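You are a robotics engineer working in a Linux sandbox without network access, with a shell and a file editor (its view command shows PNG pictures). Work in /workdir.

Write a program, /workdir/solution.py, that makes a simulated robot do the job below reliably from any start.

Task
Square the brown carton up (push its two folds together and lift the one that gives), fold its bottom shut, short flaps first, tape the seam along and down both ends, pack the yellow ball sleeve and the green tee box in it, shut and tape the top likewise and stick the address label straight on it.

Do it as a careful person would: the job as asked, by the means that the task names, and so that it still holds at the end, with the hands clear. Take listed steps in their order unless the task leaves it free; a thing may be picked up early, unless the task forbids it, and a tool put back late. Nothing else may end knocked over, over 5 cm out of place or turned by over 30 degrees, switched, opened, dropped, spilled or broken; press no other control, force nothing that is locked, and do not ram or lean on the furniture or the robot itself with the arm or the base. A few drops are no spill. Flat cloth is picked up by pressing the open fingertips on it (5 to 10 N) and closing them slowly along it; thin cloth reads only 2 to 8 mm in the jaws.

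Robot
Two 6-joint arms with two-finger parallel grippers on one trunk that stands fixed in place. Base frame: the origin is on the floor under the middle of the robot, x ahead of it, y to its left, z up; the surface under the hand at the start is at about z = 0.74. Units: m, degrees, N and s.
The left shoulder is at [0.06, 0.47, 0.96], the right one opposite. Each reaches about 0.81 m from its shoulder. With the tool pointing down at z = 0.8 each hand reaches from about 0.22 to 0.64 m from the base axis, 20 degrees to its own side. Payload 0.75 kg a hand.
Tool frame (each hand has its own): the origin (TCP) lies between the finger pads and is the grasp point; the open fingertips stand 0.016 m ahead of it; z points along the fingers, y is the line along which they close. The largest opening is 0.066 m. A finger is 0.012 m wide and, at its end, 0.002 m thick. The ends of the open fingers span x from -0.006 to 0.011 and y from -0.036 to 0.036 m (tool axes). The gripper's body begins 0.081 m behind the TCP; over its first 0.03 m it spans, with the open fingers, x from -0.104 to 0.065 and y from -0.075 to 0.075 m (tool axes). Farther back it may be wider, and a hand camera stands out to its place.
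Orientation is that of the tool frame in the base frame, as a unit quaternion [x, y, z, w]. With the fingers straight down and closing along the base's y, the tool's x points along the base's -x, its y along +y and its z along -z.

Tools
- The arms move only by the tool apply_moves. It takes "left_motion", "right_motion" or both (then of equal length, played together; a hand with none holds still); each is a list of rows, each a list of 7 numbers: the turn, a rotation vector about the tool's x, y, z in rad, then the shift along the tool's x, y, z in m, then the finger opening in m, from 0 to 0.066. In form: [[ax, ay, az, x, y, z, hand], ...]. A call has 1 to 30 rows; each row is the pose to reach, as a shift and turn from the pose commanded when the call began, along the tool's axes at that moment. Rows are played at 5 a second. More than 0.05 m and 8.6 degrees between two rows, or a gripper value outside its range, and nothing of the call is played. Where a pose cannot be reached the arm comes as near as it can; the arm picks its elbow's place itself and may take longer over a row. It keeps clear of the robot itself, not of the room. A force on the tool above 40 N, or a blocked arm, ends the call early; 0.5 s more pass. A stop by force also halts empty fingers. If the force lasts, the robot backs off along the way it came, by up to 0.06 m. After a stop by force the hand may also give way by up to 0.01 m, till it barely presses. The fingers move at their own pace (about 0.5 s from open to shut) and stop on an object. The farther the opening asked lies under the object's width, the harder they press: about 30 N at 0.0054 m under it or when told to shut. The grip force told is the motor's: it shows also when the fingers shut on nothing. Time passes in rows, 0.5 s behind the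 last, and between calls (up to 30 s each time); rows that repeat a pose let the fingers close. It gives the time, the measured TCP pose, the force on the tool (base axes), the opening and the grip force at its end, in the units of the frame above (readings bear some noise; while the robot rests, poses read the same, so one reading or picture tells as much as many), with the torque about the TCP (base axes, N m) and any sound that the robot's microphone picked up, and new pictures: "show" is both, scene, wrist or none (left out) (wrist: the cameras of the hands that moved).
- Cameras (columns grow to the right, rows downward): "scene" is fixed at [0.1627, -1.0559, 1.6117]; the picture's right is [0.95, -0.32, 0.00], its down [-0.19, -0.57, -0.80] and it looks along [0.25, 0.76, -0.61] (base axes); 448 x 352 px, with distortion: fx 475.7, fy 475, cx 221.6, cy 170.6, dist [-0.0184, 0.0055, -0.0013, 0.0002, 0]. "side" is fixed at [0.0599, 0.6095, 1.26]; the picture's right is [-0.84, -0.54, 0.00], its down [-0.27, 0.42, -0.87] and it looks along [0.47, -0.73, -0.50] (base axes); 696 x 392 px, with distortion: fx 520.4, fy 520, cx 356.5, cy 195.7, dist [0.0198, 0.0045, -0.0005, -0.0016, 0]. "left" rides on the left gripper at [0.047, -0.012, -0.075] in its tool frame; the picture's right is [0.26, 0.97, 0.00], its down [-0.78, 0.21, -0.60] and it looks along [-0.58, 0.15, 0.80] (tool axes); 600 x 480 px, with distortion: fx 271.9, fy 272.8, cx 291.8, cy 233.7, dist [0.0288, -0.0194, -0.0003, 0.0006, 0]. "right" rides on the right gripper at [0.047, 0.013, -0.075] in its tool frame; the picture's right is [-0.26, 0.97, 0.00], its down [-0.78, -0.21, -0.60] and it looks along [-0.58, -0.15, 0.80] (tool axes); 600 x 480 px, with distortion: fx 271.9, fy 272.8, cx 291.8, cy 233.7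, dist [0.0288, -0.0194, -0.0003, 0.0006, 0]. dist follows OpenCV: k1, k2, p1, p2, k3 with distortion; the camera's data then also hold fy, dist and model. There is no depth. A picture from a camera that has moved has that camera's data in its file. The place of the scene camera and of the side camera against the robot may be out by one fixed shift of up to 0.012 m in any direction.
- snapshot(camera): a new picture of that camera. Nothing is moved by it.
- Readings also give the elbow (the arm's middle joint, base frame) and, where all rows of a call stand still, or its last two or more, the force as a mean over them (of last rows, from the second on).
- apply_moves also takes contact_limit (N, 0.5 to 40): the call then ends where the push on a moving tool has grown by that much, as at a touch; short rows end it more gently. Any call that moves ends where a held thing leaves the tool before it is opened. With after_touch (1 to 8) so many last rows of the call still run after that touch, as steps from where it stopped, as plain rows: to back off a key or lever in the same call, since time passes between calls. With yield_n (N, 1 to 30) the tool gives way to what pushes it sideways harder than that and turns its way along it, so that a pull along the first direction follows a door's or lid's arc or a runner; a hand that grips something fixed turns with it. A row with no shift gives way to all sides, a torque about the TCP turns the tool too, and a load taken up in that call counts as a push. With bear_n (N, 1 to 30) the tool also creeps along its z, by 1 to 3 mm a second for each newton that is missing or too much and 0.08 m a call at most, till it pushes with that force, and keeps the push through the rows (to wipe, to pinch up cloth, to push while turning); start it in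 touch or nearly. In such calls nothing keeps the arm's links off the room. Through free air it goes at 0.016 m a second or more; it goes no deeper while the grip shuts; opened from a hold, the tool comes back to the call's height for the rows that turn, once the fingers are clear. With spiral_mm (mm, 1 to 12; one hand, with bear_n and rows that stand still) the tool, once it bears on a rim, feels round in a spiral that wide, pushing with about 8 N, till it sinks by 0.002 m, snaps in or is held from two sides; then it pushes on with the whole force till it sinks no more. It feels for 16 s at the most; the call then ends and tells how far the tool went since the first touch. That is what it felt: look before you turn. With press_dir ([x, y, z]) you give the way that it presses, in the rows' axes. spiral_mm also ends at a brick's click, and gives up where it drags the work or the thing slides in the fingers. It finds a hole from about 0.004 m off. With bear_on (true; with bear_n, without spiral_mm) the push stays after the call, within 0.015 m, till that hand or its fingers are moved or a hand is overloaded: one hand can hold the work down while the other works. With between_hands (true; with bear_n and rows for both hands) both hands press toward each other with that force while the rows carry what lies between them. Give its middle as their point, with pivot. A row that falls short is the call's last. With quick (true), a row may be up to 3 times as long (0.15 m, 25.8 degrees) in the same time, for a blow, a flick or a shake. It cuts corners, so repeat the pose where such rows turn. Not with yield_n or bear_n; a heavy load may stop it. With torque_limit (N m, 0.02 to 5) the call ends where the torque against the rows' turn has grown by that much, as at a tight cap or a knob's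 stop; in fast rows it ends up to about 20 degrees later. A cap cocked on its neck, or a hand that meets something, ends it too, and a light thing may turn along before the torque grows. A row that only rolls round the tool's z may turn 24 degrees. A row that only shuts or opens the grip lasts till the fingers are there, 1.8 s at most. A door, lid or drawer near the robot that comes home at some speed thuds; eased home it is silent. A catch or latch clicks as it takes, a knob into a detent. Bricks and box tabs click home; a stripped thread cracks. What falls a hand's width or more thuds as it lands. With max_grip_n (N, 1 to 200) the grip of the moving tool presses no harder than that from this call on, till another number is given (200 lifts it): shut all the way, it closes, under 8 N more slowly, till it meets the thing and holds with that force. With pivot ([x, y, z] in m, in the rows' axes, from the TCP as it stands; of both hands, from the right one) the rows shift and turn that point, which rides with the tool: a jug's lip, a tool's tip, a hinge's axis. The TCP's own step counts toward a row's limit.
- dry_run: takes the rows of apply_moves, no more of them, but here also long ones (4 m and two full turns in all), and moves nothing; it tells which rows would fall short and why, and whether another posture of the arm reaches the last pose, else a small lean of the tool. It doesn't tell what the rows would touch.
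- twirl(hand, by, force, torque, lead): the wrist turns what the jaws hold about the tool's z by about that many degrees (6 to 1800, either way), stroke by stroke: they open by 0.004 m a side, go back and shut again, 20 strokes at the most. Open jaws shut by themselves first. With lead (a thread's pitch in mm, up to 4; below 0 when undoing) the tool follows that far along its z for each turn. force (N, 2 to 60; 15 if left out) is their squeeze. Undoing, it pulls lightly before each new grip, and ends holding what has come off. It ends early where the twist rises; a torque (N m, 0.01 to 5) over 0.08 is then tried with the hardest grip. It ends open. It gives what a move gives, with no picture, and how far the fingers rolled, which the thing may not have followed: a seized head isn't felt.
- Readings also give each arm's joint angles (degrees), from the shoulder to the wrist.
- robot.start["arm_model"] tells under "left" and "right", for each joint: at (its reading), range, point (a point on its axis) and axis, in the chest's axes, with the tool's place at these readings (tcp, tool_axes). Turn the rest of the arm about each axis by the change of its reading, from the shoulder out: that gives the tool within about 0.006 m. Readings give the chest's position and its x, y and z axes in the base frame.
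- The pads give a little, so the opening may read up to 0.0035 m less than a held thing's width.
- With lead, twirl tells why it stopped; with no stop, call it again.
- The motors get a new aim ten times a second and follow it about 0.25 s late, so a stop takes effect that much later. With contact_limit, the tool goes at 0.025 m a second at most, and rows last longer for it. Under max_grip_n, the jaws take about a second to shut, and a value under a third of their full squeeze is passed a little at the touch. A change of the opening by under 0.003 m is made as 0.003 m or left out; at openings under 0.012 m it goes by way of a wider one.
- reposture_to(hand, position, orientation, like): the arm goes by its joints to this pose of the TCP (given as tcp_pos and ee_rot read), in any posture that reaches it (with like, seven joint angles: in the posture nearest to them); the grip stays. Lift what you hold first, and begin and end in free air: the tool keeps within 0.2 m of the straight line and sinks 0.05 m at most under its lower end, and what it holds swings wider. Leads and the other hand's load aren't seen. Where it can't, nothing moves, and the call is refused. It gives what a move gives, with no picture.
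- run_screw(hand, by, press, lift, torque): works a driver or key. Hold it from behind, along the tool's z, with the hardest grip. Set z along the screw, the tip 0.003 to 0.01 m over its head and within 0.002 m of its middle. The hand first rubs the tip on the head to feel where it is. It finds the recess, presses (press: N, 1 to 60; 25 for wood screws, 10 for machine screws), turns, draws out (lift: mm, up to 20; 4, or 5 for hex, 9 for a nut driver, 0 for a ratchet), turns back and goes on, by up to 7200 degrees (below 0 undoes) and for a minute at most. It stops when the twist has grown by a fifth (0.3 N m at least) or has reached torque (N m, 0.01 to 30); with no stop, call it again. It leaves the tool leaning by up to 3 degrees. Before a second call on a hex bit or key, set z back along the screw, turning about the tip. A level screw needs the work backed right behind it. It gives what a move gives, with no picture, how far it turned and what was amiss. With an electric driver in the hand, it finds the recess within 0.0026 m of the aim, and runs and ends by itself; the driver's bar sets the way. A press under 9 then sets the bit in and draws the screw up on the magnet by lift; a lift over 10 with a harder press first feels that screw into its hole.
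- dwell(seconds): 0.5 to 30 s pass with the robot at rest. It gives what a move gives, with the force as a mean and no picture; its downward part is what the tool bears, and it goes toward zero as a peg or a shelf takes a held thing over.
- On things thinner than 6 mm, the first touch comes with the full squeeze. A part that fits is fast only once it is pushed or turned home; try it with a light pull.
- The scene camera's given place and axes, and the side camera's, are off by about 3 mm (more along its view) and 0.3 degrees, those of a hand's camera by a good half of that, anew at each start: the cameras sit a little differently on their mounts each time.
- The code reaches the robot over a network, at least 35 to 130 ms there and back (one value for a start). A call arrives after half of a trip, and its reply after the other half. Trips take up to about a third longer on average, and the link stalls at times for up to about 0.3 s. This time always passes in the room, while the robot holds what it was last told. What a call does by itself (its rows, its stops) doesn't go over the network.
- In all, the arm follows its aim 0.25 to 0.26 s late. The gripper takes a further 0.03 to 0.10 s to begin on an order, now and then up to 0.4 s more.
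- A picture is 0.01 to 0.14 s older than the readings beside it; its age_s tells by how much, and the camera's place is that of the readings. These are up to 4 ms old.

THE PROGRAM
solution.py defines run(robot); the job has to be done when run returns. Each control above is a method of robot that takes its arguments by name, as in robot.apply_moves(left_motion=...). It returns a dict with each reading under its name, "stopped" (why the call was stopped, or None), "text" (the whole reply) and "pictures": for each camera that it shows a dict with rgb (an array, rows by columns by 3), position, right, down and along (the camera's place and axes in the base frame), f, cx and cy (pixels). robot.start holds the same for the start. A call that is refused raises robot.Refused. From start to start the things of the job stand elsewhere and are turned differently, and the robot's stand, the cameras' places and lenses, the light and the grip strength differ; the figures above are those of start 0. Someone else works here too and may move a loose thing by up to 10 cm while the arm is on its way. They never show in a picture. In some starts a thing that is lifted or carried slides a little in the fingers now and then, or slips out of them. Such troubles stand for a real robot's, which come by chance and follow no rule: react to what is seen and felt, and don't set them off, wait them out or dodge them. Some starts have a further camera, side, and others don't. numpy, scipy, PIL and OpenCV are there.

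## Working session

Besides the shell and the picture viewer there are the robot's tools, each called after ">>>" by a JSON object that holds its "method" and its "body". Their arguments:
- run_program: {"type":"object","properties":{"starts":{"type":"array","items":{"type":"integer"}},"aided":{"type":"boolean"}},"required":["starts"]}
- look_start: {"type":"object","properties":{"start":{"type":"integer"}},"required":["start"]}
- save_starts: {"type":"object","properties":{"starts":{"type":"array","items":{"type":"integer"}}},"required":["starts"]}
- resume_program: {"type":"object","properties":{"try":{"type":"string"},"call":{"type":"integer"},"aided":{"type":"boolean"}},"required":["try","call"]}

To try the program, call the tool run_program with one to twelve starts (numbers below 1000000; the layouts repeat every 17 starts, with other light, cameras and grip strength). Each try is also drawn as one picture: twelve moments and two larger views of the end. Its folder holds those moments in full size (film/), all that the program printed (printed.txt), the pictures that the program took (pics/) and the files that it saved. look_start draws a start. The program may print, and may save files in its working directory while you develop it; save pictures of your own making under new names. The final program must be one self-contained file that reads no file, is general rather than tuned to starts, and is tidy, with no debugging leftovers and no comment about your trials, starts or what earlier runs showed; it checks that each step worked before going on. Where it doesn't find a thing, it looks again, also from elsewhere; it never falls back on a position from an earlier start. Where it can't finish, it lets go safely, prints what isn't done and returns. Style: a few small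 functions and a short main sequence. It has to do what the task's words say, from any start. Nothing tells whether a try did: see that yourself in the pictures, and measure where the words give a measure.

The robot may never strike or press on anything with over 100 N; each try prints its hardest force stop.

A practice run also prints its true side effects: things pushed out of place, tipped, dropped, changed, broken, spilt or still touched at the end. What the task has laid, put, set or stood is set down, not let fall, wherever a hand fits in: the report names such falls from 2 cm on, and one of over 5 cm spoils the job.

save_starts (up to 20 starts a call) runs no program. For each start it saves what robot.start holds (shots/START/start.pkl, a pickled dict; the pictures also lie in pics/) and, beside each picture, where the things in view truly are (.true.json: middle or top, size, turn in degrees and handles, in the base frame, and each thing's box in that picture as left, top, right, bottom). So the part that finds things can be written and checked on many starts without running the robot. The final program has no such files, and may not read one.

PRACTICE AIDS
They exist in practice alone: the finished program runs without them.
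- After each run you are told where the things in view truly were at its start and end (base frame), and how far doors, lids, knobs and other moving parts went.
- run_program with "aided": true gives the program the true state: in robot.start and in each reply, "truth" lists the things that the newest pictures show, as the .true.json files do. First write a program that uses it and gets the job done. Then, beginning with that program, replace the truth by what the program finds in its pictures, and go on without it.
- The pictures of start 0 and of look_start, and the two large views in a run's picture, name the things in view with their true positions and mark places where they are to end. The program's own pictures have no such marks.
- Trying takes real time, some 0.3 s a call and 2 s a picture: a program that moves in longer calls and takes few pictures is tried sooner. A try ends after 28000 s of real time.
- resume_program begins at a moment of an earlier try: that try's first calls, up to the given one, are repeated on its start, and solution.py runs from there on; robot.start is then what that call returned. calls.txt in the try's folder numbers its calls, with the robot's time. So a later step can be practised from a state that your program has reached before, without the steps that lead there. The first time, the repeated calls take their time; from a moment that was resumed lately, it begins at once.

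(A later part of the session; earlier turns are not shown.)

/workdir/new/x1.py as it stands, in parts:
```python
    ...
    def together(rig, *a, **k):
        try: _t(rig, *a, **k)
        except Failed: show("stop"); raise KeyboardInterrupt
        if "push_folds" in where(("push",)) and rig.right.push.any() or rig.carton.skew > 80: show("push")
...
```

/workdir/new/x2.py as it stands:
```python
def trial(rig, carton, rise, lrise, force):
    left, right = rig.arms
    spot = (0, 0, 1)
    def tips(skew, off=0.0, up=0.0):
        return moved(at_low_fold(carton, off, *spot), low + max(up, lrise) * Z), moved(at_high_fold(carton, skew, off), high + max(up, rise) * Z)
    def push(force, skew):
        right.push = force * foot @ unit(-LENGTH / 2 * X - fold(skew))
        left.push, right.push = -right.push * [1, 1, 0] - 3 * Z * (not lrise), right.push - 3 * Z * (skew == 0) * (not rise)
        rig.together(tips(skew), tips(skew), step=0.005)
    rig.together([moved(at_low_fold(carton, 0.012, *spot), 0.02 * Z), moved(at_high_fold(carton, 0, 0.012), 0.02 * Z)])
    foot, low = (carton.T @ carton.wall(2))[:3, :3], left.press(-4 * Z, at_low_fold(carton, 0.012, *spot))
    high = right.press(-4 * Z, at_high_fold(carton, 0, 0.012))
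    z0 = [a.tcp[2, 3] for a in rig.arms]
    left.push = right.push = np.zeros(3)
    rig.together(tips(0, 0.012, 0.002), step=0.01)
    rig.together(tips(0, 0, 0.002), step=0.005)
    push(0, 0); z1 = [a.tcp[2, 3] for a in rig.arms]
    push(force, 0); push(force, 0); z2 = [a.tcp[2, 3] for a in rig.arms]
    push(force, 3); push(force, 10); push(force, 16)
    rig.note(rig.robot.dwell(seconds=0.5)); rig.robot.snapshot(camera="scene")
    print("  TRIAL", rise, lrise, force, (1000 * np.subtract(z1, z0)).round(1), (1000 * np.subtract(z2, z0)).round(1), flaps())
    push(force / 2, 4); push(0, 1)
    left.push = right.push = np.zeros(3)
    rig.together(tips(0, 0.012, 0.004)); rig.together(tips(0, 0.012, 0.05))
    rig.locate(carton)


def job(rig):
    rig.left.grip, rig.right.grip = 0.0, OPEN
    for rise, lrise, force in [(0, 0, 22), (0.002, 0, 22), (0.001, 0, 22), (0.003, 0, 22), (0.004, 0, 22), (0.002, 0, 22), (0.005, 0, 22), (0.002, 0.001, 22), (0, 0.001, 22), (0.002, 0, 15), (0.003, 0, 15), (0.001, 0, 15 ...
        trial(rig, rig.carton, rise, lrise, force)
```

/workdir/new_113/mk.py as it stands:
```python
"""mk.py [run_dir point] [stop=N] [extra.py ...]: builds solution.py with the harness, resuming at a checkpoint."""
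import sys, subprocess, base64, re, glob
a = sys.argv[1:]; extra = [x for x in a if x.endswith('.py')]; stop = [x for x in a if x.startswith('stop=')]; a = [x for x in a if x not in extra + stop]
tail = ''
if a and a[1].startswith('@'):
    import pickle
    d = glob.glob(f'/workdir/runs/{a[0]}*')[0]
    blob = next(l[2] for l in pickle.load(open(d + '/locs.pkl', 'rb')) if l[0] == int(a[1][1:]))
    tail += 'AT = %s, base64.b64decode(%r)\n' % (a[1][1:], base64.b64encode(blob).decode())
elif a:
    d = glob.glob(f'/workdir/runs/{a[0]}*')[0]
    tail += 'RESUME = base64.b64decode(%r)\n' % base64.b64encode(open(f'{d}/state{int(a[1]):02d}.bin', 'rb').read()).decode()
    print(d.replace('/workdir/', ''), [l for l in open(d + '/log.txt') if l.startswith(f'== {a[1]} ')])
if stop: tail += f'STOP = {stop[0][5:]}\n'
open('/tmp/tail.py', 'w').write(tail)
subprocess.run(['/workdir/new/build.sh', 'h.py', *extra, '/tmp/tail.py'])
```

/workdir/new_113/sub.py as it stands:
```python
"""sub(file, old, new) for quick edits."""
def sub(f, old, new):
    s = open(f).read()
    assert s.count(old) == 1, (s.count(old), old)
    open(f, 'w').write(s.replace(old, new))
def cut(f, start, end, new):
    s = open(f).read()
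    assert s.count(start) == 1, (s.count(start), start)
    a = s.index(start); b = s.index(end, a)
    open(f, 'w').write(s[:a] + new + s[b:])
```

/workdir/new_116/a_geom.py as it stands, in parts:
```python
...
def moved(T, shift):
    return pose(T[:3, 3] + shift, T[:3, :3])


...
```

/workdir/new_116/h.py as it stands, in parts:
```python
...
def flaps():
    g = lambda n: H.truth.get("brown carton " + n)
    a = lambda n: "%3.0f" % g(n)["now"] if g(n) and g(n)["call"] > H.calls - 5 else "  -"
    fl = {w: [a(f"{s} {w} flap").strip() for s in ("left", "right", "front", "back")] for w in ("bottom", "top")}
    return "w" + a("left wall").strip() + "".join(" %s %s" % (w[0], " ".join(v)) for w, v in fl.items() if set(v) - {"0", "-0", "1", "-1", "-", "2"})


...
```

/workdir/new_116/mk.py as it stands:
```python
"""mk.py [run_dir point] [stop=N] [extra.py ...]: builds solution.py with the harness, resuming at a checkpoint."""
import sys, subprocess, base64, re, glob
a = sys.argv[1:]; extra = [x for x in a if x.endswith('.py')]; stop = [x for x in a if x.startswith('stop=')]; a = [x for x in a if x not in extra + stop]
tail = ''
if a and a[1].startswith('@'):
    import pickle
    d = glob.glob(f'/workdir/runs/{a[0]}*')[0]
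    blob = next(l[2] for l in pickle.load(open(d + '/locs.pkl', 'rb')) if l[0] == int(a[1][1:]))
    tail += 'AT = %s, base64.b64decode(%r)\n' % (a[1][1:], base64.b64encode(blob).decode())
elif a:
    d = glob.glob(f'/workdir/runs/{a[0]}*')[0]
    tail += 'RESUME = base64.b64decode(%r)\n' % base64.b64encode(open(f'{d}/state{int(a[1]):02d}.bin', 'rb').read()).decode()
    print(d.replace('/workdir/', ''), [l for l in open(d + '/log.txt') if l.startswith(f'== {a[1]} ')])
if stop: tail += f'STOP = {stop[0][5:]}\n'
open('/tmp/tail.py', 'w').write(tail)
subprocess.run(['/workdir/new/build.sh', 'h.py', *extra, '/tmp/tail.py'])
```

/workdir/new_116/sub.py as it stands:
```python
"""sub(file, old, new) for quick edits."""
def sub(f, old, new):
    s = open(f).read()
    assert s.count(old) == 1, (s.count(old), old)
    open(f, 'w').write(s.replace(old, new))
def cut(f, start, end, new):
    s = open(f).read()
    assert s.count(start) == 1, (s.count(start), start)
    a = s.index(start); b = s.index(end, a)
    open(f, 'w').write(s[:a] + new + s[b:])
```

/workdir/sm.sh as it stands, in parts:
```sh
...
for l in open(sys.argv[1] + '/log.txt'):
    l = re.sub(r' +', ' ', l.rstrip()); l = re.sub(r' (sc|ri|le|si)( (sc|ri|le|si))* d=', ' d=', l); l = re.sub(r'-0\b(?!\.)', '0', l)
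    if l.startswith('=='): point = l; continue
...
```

>>> {"method": "resume_program", "body": {"try": "runs/119_start72", "call": 214, "aided": true}}

```text
start 72: the program ran to its end; ended at 342 s after 36 calls; force stops 1, the hardest at 40 N; side effects: mail carton is still touched; picture: runs/120_start72/film.png
truly, at the start (base frame, m): brown carton middle [0.461, -0.156, 0.742], turned -123.0 degrees; yellow ball sleeve middle [0.33, 0.104, 0.763], turned 106.0 degrees; brown carton inside top [0.424, -0.131, 0.818], turned -123.0 degrees; green tee box middle [0.466, 0.112, 0.755], turned 16.0 degrees; address label middle [0.589, 0.095, 0.815], turned -63.0 degrees; brown carton back bottom flap middle [0.305, -0.233, 0.751], turned to 0.0 degrees (shut 90.0, open 0.0); brown carton back wall middle [0.379, -0.281, 0.751], turned to 178.0 degrees (shut 90.0, open 0.0); brown carton front bottom flap middle [0.386, -0.107, 0.742], turned to 0.0 degrees (shut 90.0, open 0.0); brown carton left bottom flap middle [0.406, -0.084, 0.748], turned to 0.0 degrees (shut 90.0, open 0.0); brown carton right bottom flap middle [0.291, -0.26, 0.744], turned to -0.0 degrees (shut 90.0, open 0.0); brown carton left wall middle [0.477, -0.131, 0.748], turned to 2.0 degrees (shut 90.0, open 0.0); brown carton right wall middle [0.362, -0.307, 0.744], turned to 2.0 degrees (shut 90.0, open 0.0); brown carton back top flap middle [0.453, -0.33, 0.751], turned to 0.0 degrees (shut 90.0, open 0.0); brown carton front top flap middle [0.535, -0.204, 0.742], turned to 0.0 degrees (shut 90.0, open 0.0); brown carton left top flap middle [0.548, -0.177, 0.748], turned to 0.0 degrees (shut 90.0, open 0.0); brown carton right top flap middle [0.434,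 -0.353, 0.744], turned to -0.0 degrees (shut 90.0, open 0.0)
truly, at the end (base frame, m): brown carton middle [0.399, -0.007, 0.742], turned -90.0 degrees; yellow ball sleeve middle [0.482, 0.398, 0.763], turned 180.0 degrees; brown carton inside top [0.354, -0.006, 0.819], turned -90.0 degrees; green tee box middle [0.541, 0.311, 0.755], turned -1.0 degrees; address label middle [0.589, 0.095, 0.815], turned -63.0 degrees; brown carton left wall middle [0.399, 0.024, 0.75], turned to 3.1 degrees (shut 90.0, open 0.0); brown carton right wall middle [0.398, -0.187, 0.746], turned to 3.1 degrees (shut 90.0, open 0.0); brown carton left bottom flap middle [0.314, 0.024, 0.749], turned to 0.3 degrees (shut 90.0, open 0.0); brown carton left top flap middle [0.484, 0.023, 0.75], turned to 0.0 degrees (shut 90.0, open 0.0); brown carton back wall middle [0.398, -0.156, 0.754], turned to 176.9 degrees (shut 90.0, open 0.0); brown carton right bottom flap middle [0.313, -0.186, 0.746], turned to 0.0 degrees (shut 90.0, open 0.0); brown carton right top flap middle [0.483, -0.187, 0.746], turned to 0.1 degrees (shut 90.0, open 0.0); brown carton front bottom flap middle [0.31, -0.006, 0.742], turned to 0.2 degrees (shut 90.0, open 0.0); brown carton front top flap middle [0.488, -0.007, 0.742], turned to 0.2 degrees (shut 90.0, open 0.0); brown carton back bottom flap middle [0.31, -0.156, 0.753], turned to 0.4 degrees (shut 90.0, open 0.0); brown carton back top flap middle [0.487, -0.157, 0.754], turned to 0.0 degrees (shut 90.0, open 0.0)
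truly, parts that move: brown carton back bottom flap turns from 90 (shut) to 0 (open) degrees: 0 at the start, 0 to 0.5 on the way, 0.4 at the end; brown carton back wall turns from 90 (shut) to 0 (open) degrees: 178 at the start, 161.1 to 178 on the way, 176.9 at the end; brown carton front bottom flap turns from 90 (shut) to 0 (open) degrees: 0 at the start, 0 to 0.2 on the way, 0.2 at the end; brown carton left bottom flap turns from 90 (shut) to 0 (open) degrees: 0 at the start, 0 to 0.4 on the way, 0.3 at the end; brown carton right bottom flap turns from 90 (shut) to 0 (open) degrees: -0 at the start, -0.1 to -0 on the way, 0 at the end; brown carton left wall turns from 90 (shut) to 0 (open) degrees: 2 at the start, 2 to 18.9 on the way, 3.1 at the end; brown carton right wall turns from 90 (shut) to 0 (open) degrees: 2 at the start, 2 to 18.9 on the way, 3.1 at the end; brown carton back top flap turns from 90 (shut) to 0 (open) degrees: 0 at the start, 0 to 0 on the way, 0 at the end
```

```bash
cd /workdir; grep -v "press\| see " runs/120*/log.txt | cut -c1-150
```

```text
  TRIAL 0 0 22 [-0.3  0.8] [-0.   0.4] w2
  TRIAL 0.002 0 22 [0. 3.] [-0.3  4.2] w19
  #250 STOP push/together stopped in row 2 (right hand): the force on the tool passed its limit at 40 N (the readings are from after the
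FAILED #250 <run_path>.Failed: a move ended early (stopped in row 2 (right hand): the force on the tool passed its limit at 40 N (the readings are fro
```

```bash
cd /workdir/new; python3 - <<'EOF'
from sub import *
sub('x2.py', "rig.together(tips(skew), tips(skew), step=0.005)", "rig.together(*[tips(skew)] * (5 if skew == 0 and force else 2), step=0.005)")
sub('x2.py', "push(force, 0); push(force, 0); z2", "push(force, 0); z2")
sub('x2.py', "push(force, 3); push(force, 10); push(force, 16)", "push(force, 3); push(force, 6)")
sub('x2.py', "push(force / 2, 4); push(0, 1)", "push(force / 2, 3); push(0, 1)")
sub('x2.py', "flaps())", "flaps(), [np.round(rig.last[a.side + '_wrist_force'][1]) for a in rig.arms])")
sub('x2.py', "[(0, 0, 22), (0.002, 0, 22), (0.001, 0, 22), (0.003, 0, 22), (0.004, 0, 22), (0.002, 0, 22), (0.005, 0, 22), (0.002, 0.001, 22), (0, 0.001, 22), (0.002, 0, 15), (0.003, 0, 15), (0.001, 0, 15)]", "[(0.005, 0, 22), (0.004, 0, 22), (0.003, 0, 22), (0.0001, 0, 22), (0.001, 0, 22), (0.002, 0, 14), (0.001, 0, 14), (0.003, 0, 14), (0.0001, 0, 14), (0.002, 0, 22), (0, 0, 22)]")
sub('x2.py', "max(up, rise) * Z)", "(rise or up) * Z)")
sub('x2.py', "rig.together(tips(0, 0.012, 0.002), step=0.01)", "rig.together((tips(0, 0.012, 0.002)[0], moved(tips(0, 0.012)[1], 0.002 * Z)), tips(0, 0.012, 0.002), step=0.01)")
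EOF
python3 mk.py 119_start72 @214 x2.py
```

```text
(no output)
```

>>> {"method": "resume_program", "body": {"try": "runs/119_start72", "call": 214, "aided": true}}

```text
start 72: the program ran to its end; ended at 512 s after 211 calls; force stops 0; side effects: none; picture: runs/121_start72/film.png
truly, at the start (base frame, m): brown carton middle [0.461, -0.156, 0.742], turned -123.0 degrees; yellow ball sleeve middle [0.33, 0.104, 0.763], turned 106.0 degrees; brown carton inside top [0.424, -0.131, 0.818], turned -123.0 degrees; green tee box middle [0.466, 0.112, 0.755], turned 16.0 degrees; address label middle [0.589, 0.095, 0.815], turned -63.0 degrees; brown carton back bottom flap middle [0.305, -0.233, 0.751], turned to 0.0 degrees (shut 90.0, open 0.0); brown carton back wall middle [0.379, -0.281, 0.751], turned to 178.0 degrees (shut 90.0, open 0.0); brown carton front bottom flap middle [0.386, -0.107, 0.742], turned to 0.0 degrees (shut 90.0, open 0.0); brown carton left bottom flap middle [0.406, -0.084, 0.748], turned to 0.0 degrees (shut 90.0, open 0.0); brown carton right bottom flap middle [0.291, -0.26, 0.744], turned to -0.0 degrees (shut 90.0, open 0.0); brown carton left wall middle [0.477, -0.131, 0.748], turned to 2.0 degrees (shut 90.0, open 0.0); brown carton right wall middle [0.362, -0.307, 0.744], turned to 2.0 degrees (shut 90.0, open 0.0); brown carton back top flap middle [0.453, -0.33, 0.751], turned to 0.0 degrees (shut 90.0, open 0.0); brown carton front top flap middle [0.535, -0.204, 0.742], turned to 0.0 degrees (shut 90.0, open 0.0); brown carton left top flap middle [0.548, -0.177, 0.748], turned to 0.0 degrees (shut 90.0, open 0.0); brown carton right top flap middle [0.434, -0.353, 0.744], turned to -0.0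 degrees (shut 90.0, open 0.0)
truly, at the end (base frame, m): brown carton middle [0.397, -0.027, 0.742], turned -88.0 degrees; yellow ball sleeve middle [0.482, 0.398, 0.763], turned 180.0 degrees; brown carton inside top [0.353, -0.029, 0.818], turned -88.0 degrees; green tee box middle [0.541, 0.311, 0.755], turned -1.0 degrees; address label middle [0.589, 0.095, 0.815], turned -63.0 degrees; brown carton left wall middle [0.396, 0.003, 0.748], turned to 2.0 degrees (shut 90.0, open 0.0); brown carton right wall middle [0.404, -0.207, 0.744], turned to 2.0 degrees (shut 90.0, open 0.0); brown carton left bottom flap middle [0.311, 0.0, 0.748], turned to 0.2 degrees (shut 90.0, open 0.0); brown carton left top flap middle [0.481, 0.007, 0.748], turned to 0.0 degrees (shut 90.0, open 0.0); brown carton right bottom flap middle [0.319, -0.21, 0.744], turned to -0.0 degrees (shut 90.0, open 0.0); brown carton back wall middle [0.403, -0.177, 0.751], turned to 178.0 degrees (shut 90.0, open 0.0); brown carton right top flap middle [0.489, -0.203, 0.745], turned to 0.2 degrees (shut 90.0, open 0.0); brown carton front bottom flap middle [0.309, -0.03, 0.742], turned to 0.2 degrees (shut 90.0, open 0.0); brown carton back bottom flap middle [0.314, -0.18, 0.751], turned to 0.4 degrees (shut 90.0, open 0.0); brown carton back top flap middle [0.492, -0.173, 0.751], turned to 0.0 degrees (shut 90.0, open 0.0); label feeder middle [0.621, 0.111, 0.777], turned -63.0 degrees
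truly, parts that move: brown carton back bottom flap turns from 90 (shut) to 0 (open) degrees: 0 at the start, 0 to 0.4 on the way, 0.4 at the end; brown carton back wall turns from 90 (shut) to 0 (open) degrees: 178 at the start, 170.5 to 178 on the way, 178 at the end; brown carton front bottom flap turns from 90 (shut) to 0 (open) degrees: 0 at the start, 0 to 0.2 on the way, 0.2 at the end; brown carton left bottom flap turns from 90 (shut) to 0 (open) degrees: 0 at the start, 0 to 0.4 on the way, 0.2 at the end; brown carton right bottom flap turns from 90 (shut) to 0 (open) degrees: -0 at the start, -0 to -0 on the way, -0 at the end; brown carton left wall turns from 90 (shut) to 0 (open) degrees: 2 at the start, 2 to 9.5 on the way, 2 at the end; brown carton right wall turns from 90 (shut) to 0 (open) degrees: 2 at the start, 2 to 9.5 on the way, 2 at the end; brown carton back top flap turns from 90 (shut) to 0 (open) degrees: 0 at the start, 0 to 0 on the way, 0 at the end
```

```bash
cd /workdir; grep -v "press\| see " runs/121*/log.txt | cut -c1-150
```

```text
  TRIAL 0.005 0 22 [-0.2  2.9] [-0.4  2.9] w10 [np.float64(22.0), np.float64(-18.0)]
  TRIAL 0.004 0 22 [0.3 3.6] [0.4 3.5] w10 [np.float64(21.0), np.float64(-18.0)]
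  TRIAL 0.003 0 22 [0.4 1. ] [0.9 1.7] w9 [np.float64(22.0), np.float64(-18.0)]
  TRIAL 0.0001 0 22 [0.8 0.2] [1.  0.6] w8 [np.float64(23.0), np.float64(-18.0)]
  TRIAL 0.001 0 22 [0.6 1.3] [0.9 0.8] w8 [np.float64(21.0), np.float64(-19.0)]
  TRIAL 0.002 0 14 [0.4 1.6] [0.2 1.8] w8 [np.float64(14.0), np.float64(-11.0)]
  TRIAL 0.001 0 14 [0.4 1.1] [0.4 0.9] w8 [np.float64(13.0), np.float64(-10.0)]
  TRIAL 0.003 0 14 [0.2 2.2] [0.3 2.4] w8 [np.float64(13.0), np.float64(-10.0)]
  TRIAL 0.0001 0 14 [-0.4  0. ] [0.3 0.1] w7 [np.float64(14.0), np.float64(-11.0)]
  TRIAL 0.002 0 22 [0.3 0.6] [0.5 1.1] w9 [np.float64(21.0), np.float64(-18.0)]
  TRIAL 0 0 22 [0.7 0.3] [0.8 0.4] w2 [np.float64(22.0), np.float64(-18.0)]
```

```bash
cd /workdir; grep -B7 -A2 "missed its hold" runs/114_start74/log.txt | sed -E 's/ +/ /g' | cut -c1-170; grep -B34 -A1 "does not slide" runs/114_start74/log.txt | grep -v "press" | sed -E 's/ +/ /g; s/ (sc|ri|le|si)( (sc|ri|le|si))* d=/ d=/; s/ \[-?[0-2] -?[0-2] -?[0-2]\] \[-?[0-2] -?[0-2] -?[0-2]\]//' | cut -c1-120; grep -B8 -A12 "tape has gaps" runs/117_start89/log.txt | sed -E 's/ +/ /g; s/ (sc|ri|le|si)( (sc|ri|le|si))* d=/ d=/; s/ \[-?[0-2] -?[0-2] -?[0-2]\] \[-?[0-2] -?[0-2] -?[0-2]\]//' | cut -c1-200; sed -n '/^def take_gun/,/^def squeezing(/p' new/e_steps.py
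```

```text
 label feeder [558 -4 815] -9 err [-4 -3 0] -0 tilt 
 tape gun [464 -666 769] 38 err [-3 -1 0] 0 tilt 0
== 1 clear the bench #108 t=148 cpu=39
== 2 park ball sleeve #109 t=180 cpu=69
 #114 see park/pick ball sleeve 1.0 sc le si d=1 [0 -0 0] [0 0 0] [310 36] 135 err [-4 -3 0] 0 tilt 0
 l park/pick cost 0.07 (0 0 180 0.02) [61 37 79 -4 63 12]
 #117 grasp l park/pick w=0.0 f=19
Beginning a step anew, as the left hand missed its hold.
 #128 see clear_bench ball sleeve 0.15 1.0 sc ri le si d=86 [1 0 1] [-1 -0 1] [334 117] 135 err [-4 -1 0] -0 tilt 0
 #139 see park/pick ball sleeve 1.0 sc ri le si d=2 [-1 -0 -0] [1 -0 0] [333 115] 135 err [-5 -3 0] -0 tilt 0
 l slide/drag cost 0.68 (0.14 0.03 30 -90) [ 54 47 69 22 41 -56]
 #257 see slide/drag carton 0.95 d=0 [378 -206] 76 sk 2 err [-3 -4 -0] 0 w2
 r slide/drag cost 0.06 (-0.14 0.03 0 45) [ 27 5 133 5 40 -19]
 #268 see slide/drag carton 0.92 d=70 [379 -207] 78 sk 2 err [-4 -2 -0] -0 w2
 #274 see slide/drag carton 0.92 d=1 [379 -207] 78 sk 2 err [-4 -2 -0] -0 w2
 l slide/drag cost 0.66 (0.14 0.08 15 -90) [ 61 46 65 5 55 -38]
 #281 see slide/drag carton 0.95 d=2 [378 -209] 78 sk 2 err [-4 -3 -0] -0 w2
 r slide/drag cost 0.04 (-0.14 0.03 0 45) [ 25 5 133 5 40 -21]
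 #292 see slide/drag carton 0.94 d=69 [379 -209] 78 sk 2 err [-4 -3 -0] 0 w2
 #298 see slide/drag carton 0.92 d=1 [379 -209] 78 sk 2 err [-4 -2 -0] 0 w2
 l slide/drag cost 0.63 (0.14 0.08 15 -90) [ 61 46 65 5 55 -38]
 #305 see slide/drag carton 0.95 d=1 [379 -210] 78 sk 2 err [-4 -3 -0] 0 w2
 r slide/drag cost 0.05 (-0.14 0.03 0 45) [ 25 5 133 5 40 -21]
 #317 see slide/drag carton 0.89 d=65 [380 -210] 80 sk 2 err [-3 -1 -0] -0 w2
 #323 see slide/drag carton 0.92 d=1 [380 -211] 79 sk 2 err [-3 -1 -0] -1 w2
 l slide/drag cost 0.63 (0.14 0.03 30 -45) [ 64 44 73 -20 33 24]
 #329 see slide/drag carton 0.95 d=1 [380 -211] 79 sk 2 err [-3 -1 -0] -1 w2
 r slide/drag cost 0.06 (-0.14 0.08 0 45) [ 31 0 140 5 38 -15]
 #340 see slide/drag carton 0.94 d=65 [380 -213] 80 sk 2 err [-4 -3 -0] 0 w2
 #346 see slide/drag carton 0.96 d=1 [381 -213] 80 sk 2 err [-4 -2 -0] 0 w2
 l slide/drag cost 0.54 (0.14 0.08 15 -90) [ 62 47 63 4 56 -37]
 #353 see slide/drag carton 0.96 d=1 [381 -213] 80 sk 2 err [-4 -2 -0] 0 w2
 r slide/drag cost 0.06 (-0.14 0.08 0 0) [ 30 1 140 5 38 29]
 #365 see slide/drag carton 0.94 d=64 [381 -213] 80 sk 2 err [-4 -1 -0] 0 w2
Beginning a step anew, as the carton does not slide into place.
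 #377 see carton 0.97 d=3 [380 -216] 80 sk 2 err [-4 -4 -0] 0 w2
 #476 see tape_strip/roll_along carton 0.79 0.04 0.05 0.06 0.13 0.8 0.79 0.67 0.82 0.62 0.15 0.13 0.9 d=2 [410 -35] 92 sk 89 err [8 2 0] -0 w90 b 90 95 90 90 err [9 1 -1] dir 1 1 grip [-61 -17 2] [ 0.
 #478 press r tape_strip/roll_along [0 0 -0] [-0. -2. 2.]
 #480 move/play heard: snap
 #484 see tape_strip/roll_along carton 0.9 0.98 d=1 [410 -35] 92 sk 89 err [8 2 0] -0 w90 b 90 95 90 90 err [8 2 -1] dir 1 2 grip [-62 -17 1] [ 0.7 -0.03 -0.71]
== 12 put_back tape gun #487 t=645 cpu=102
 r put_back/put_down cost 0.43 () [-18 13 117 32 23 -52]
 #500 shows tape_strip/taped 1.00
 #505 shows tape_strip/taped 0.06
Beginning a step anew, as the tape has gaps.
 #512 see tape tape gun 0.89 0.0 0.0 0.04 0.13 0.3 0.0 0.18 d=6 [565 -555] 4 
 #519 see tape_strip/take_gun tape gun 0.88 d=2 [565 -555] 3 err [6 1 0] 0 tilt 0
 r tape_strip/take_gun cost -0.46 (26 0) [-14 18 93 -1 71 -20]
 #523 grasp r tape_strip/take_gun w=21.8 f=33
 #525 press l tape/tape_strip [0 0 -1] [ 0. 1. 14.]
 r tape_strip/upend cost 0.87 ([508 -358 1045]) [ 21 -6 115 -37 27 -137]
 #532 see tape_strip/roll_up carton 0.91 0.94 d=1 [409 -36] 92 sk 89 err [7 2 0] -0 w90 b 90 95 90 90 err [5 -0 -2] dir 1 -3 grip [-61 -18 3] [ 0.63 -0.01 -0.78]
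 #541 see tape_strip/roll_along carton 0.81 0.91 d=1 [410 -36] 92 sk 89 err [7 2 0] -0 w90 b 90 95 90 90 err [5 -1 -1] dir -0 -0 grip [-62 -19 1] [ 0.66 -0.02 -0.75]
 #544 press r tape_strip/roll_along [0 0 -2] [2. 2. 7.]
 #546 move/play heard: snap
 #550 see tape_strip/roll_along carton 0.94 0.97 d=1 [410 -36] 92 sk 89 err [8 2 0] -0 w90 b 90 95 90 90 err [5 -1 -1] dir -1 -0 grip [-62 -19 0] [ 0.66 -0.03 -0.75]
== 13 put_back tape gun #553 t=732 cpu=107
def take_gun(rig, gun):
    """Take the gun by its handle; as it is lifted, it tips till the handle's end bears on the hand.

    Its place is where it first lay, or where someone else has put it since."""
    arm = rig.right

    def path(lean, glance):
        return [gun.T @ on_handle(glance) @ pose([0.035, 0, -0.153]), moved(gun.T @ on_handle(lean), 0.1 * Z), gun.T @ on_handle(lean)]

    put_back(rig, gun)
    _, above, taken = path(*arm.begin(path, product((34, 26, 18, 10), (0, 25)), gun, 0.045, margin=0.002,
                                      dislike=lambda lean, glance: glance / 25 - lean / 40))
    arm.move(above)
    if distance(gun.T, rig.gun_place) > 0.035:
        rig.gun_place = gun.T
    arm.grasp(taken, 200, 0.012, 0.026)
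    arm.take(gun)
    arm.origin, arm.in_hand = rig.gun_place, TIPPED
    arm.move(moved(taken, 0.12 * Z), step=0.01)


def rolling(rig, x, z, lean=0.0, pry=0.0):
    """The tool's pose with the gun upright and its roller x along the seam and z above the carton's top."""
    R = rot(Y, lean) @ axes(Y, x=-Z)
    T = pose(np.array([x, 0, TOP + z]) - R @ ROLLER, R) @ inv(rig.right.in_hand)
    return rig.carton.T @ swung(T, rot(Y, -pry))


WALL, TAPE_START, TAPE_END = -LENGTH / 2 - CARD - ROLLER_RADIUS, -0.048, 0.03


def upend(rig, carton):
    """Turn the gun upright beside the carton, low and well over the table, so that it stays on it should it slip."""
    hand = partial(rolling, rig)
    R, y = hand(WALL, 0)[:3, :3], hand(WALL, 0)[1, 3]
    spots = [(pose(p, R),) for z in (0.305, 0.35, 0.41) for p in grid(rig.near_edge + np.arange(0.1, 0.3, 0.05), (y - 0.12, y - 0.17), TABLE + z)]
    onward = [hand(WALL, TAPE_START, 8), hand(WALL, TAPE_START, 8, 18), hand(WALL, 0.012), hand(TAPE_END, 0.012), hand(TAPE_END, 0.11, -25)]
    return rig.right.begin(lambda T: [T, *onward], spots, carton, look=False, dislike=lambda T: 2 * (T[2, 3] - T[0, 3]) + T[1, 3])[0]


def roll_up(rig, carton):
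    """Stick the tape's end on the right wall and roll it up to the wall's edge."""
    arm, hand = rig.right, partial(rolling, rig)
    arm.move(hand(WALL - 0.04, 0.02))
    rig.locate(carton, rig.gun)
    if angle(arm.in_hand, TIPPED) > 16:
        raise Failed("the gun has turned in the fingers")
    arm.move(hand(WALL - 0.04, 0.02), hand(WALL - 0.02, TAPE_START, 8))
    arm.push = 4 * carton.T[:3, 0]
    for pry in range(8, 24, 3):
        arm.move(hand(WALL, TAPE_START, 8, pry), step=0.005)
        if rig.heard("rip"):
            break
    arm.move(hand(WALL, TAPE_START, 8, pry + 2), hand(WALL, 0.002, 8, pry + 2), step=0.003)
    arm.push = np.zeros(3)
    arm.move(hand(WALL - 0.003, 0.004, 8), hand(WALL, 0.026, 4), step=0.005)


def roll_along(rig, carton):
    """Roll the tape on along the seam to beyond its middle, and cut it."""
    arm, hand = rig.right, partial(rolling, rig)
    rig.locate(carton, rig.gun)
    arm.move(hand(WALL + 0.024, 0.024), hand(WALL + 0.024, 0.016), step=0.005)
    offset = arm.press(-9 * Z, hand(WALL + 0.024, ROLLER_RADIUS))
    arm.move(moved(hand(TAPE_END, ROLLER_RADIUS), offset), step=0.008)
    arm.push = np.zeros(3)
    arm.move(hand(TAPE_END, 0.04), hand(TAPE_END, 0.11, -25), step=0.01)
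    rig.locate(carton, rig.gun)
    arm.move(hand(WALL - 0.07, 0.06))


ON_SEAM = grid(np.arange(-0.1, 0.015, 0.005), (-0.01, 0.01), TOP + 0.001)
ON_WALL = np.array([[-LENGTH / 2 - CARD - 0.001, y, TOP - down] for y in (-0.01, 0.01) for down in np.arange(0.005, 0.04, 0.004)])


def taped(rig, carton, points):
    return rig.redder(*at(carton.T, [points, points * [1, 4.5, 1]])) > 0.85


def tape_strip(rig, gun):
    """Lay a strip from the right wall to beyond the seam's middle, while the left hand holds the flaps down."""
    take_gun(rig, gun)
    rig.left.press(-16 * Z, rig.left.aim)
    spot = upend(rig, rig.carton)
    roll_up(rig, rig.carton)
    roll_along(rig, rig.carton)
    rig.right.move(spot)
    try:
        attempt(put_back, rig, gun, arms=[rig.right])
    except Failed as why:
        print(f"The tape gun is not back at its place, as {why}.")
    rig.right.watch(rig.carton)
    if not (taped(rig, rig.carton, ON_SEAM) and taped(rig, rig.carton, ON_WALL)):
        raise Failed("the tape has gaps")


def squeezing(way, hold, *grip):
```

```bash
cd /workdir/new; ls; wc -l [a-f]_*.py; diff -rq . ../new_116 | head; grep -n '^def \|^class ' e_steps.py
```

```text
a_geom.py
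b_vision.py
build.sh
c_motion.py
d_things.py
e_steps.py
ed.py
f_main.py
h.py
lay.py
layouts.pkl
mk.py
mock.py
mock0.py
off.py
peek.py
pl.py
rough.pkl
rp.py
sub.py
t1.py
t10.py
t11.py
t12.py
t13.py
t14.py
t15.py
t16.py
t17.py
t18.py
t19.py
t2.py
t3.py
t4.py
t5.py
t6.py
t7.py
t8.py
t9.py
x1.py
x2.py
x3.py
   279 a_geom.py
   213 b_vision.py
   355 c_motion.py
   337 d_things.py
  1014 e_steps.py
    34 f_main.py
  2232 total
Files ./x1.py and ../new_116/x1.py differ
Files ./x2.py and ../new_116/x2.py differ
5:def from_above(*path):
9:def put_down(arm, place):
21:def withdraw(arm):
29:def seek(rig, thing, arms):
43:def strayed(rig, *things):
51:def attempt(step, rig, thing, *more, arms=None):
68:def dragging(carton, goal, x, z, lean, toward):
74:def drag(rig, carton, goal, spots):
94:def brushing(rig, start, end):
100:def next_stop(rig, start, goal):
107:def slide(rig, carton, goal, hand):
127:def fold(skew):
132:def on_lying(carton, tip, lean, x, sway=0.0):
137:def at_low_fold(carton, off, along, sway, k):
144:def at_high_fold(carton, skew, off=0.0):
148:def on_upper_wall(carton, skew, side):
156:def lever(carton, side):
161:def push_folds(rig, carton):
193:def overbend(rig, carton):
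218:def over_edge(x, lean, k):
223:def carrying(carton, place, pitch, lean, k):
235:def carry(rig, carton, place):
247:def square(rig, carton):
261:def stand_up(rig, carton):
271:def beside(rig, arm, side):
276:def take_flap(arm, T):
280:def hold(rig, carton, arm, place):
296:def crease_short(rig, carton):
315:def push_short(rig, carton, side, to):
338:def pinch_short(rig, carton):
368:def bend_long(rig, carton, side, back_to):
390:def on_flaps(rig, carton, way):
398:def press_flaps(rig, carton, T):
406:def shut_right(rig, carton):
416:def shut_left(rig, carton):
428:def shut_long(rig, carton):
439:def shut(rig, carton):
446:def on_handle(lean):
456:def over_handle(T, spot, lean, k):
462:def lead(rig, gun, *goals):
477:def turn_over(rig, gun, middle):
501:def put_back(rig, gun):
520:def take_gun(rig, gun):
541:def rolling(rig, x, z, lean=0.0, pry=0.0):
551:def upend(rig, carton):
560:def roll_up(rig, carton):
578:def roll_along(rig, carton):
595:def taped(rig, carton, points):
599:def tape_strip(rig, gun):
616:def squeezing(way, hold, *grip):
622:def squeezing_cost(rig, way, holds, grips, dislike):
627:def squeeze(rig, carton, force, way, holds, grips, dislike):
649:def at_corner(out, _, roll, lean, k, off):
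657:def turn(rig, carton):
685:def hold_shut(rig, carton):
689:def tape(rig, carton):
702:def flipping(carton, place):
719:def flip(rig, carton):
731:def picking(thing, along, lean, turn_by, depth=0.016):
738:def pick(arm, thing, grips):
748:def unfit(rig, thing, T):
761:def effort(arm, thing, grips=PARKING):
765:def park(rig, thing):
782:def is_in(carton, thing):
786:def pack(rig, thing, along, roll, incline):
821:def fill(rig, carton):
834:def on_label(sway, k):
840:def label_place(carton, arm):
845:def peeling(feeder, *grip):
850:def laying(place, grip, height, ahead=0.0):
855:def plan_label(rig, feeder):
876:def peel(rig, feeder, arm, grip):
887:def lay(rig, carton, arm, grip):
903:def press_on(rig, label, arm):
927:def label_carton(rig, carton):
943:def turning_room(place):
947:def carton_room(place):
951:def best_place(rig, fixed, room, wish, weights, labour=lambda place: 0):
961:def flipping_cost(rig, place):
967:def squaring_room(rig, flat):
975:def squaring_cost(rig, fixed, place):
993:def plan_places(rig):
1010:def clear_bench(rig, _):
```

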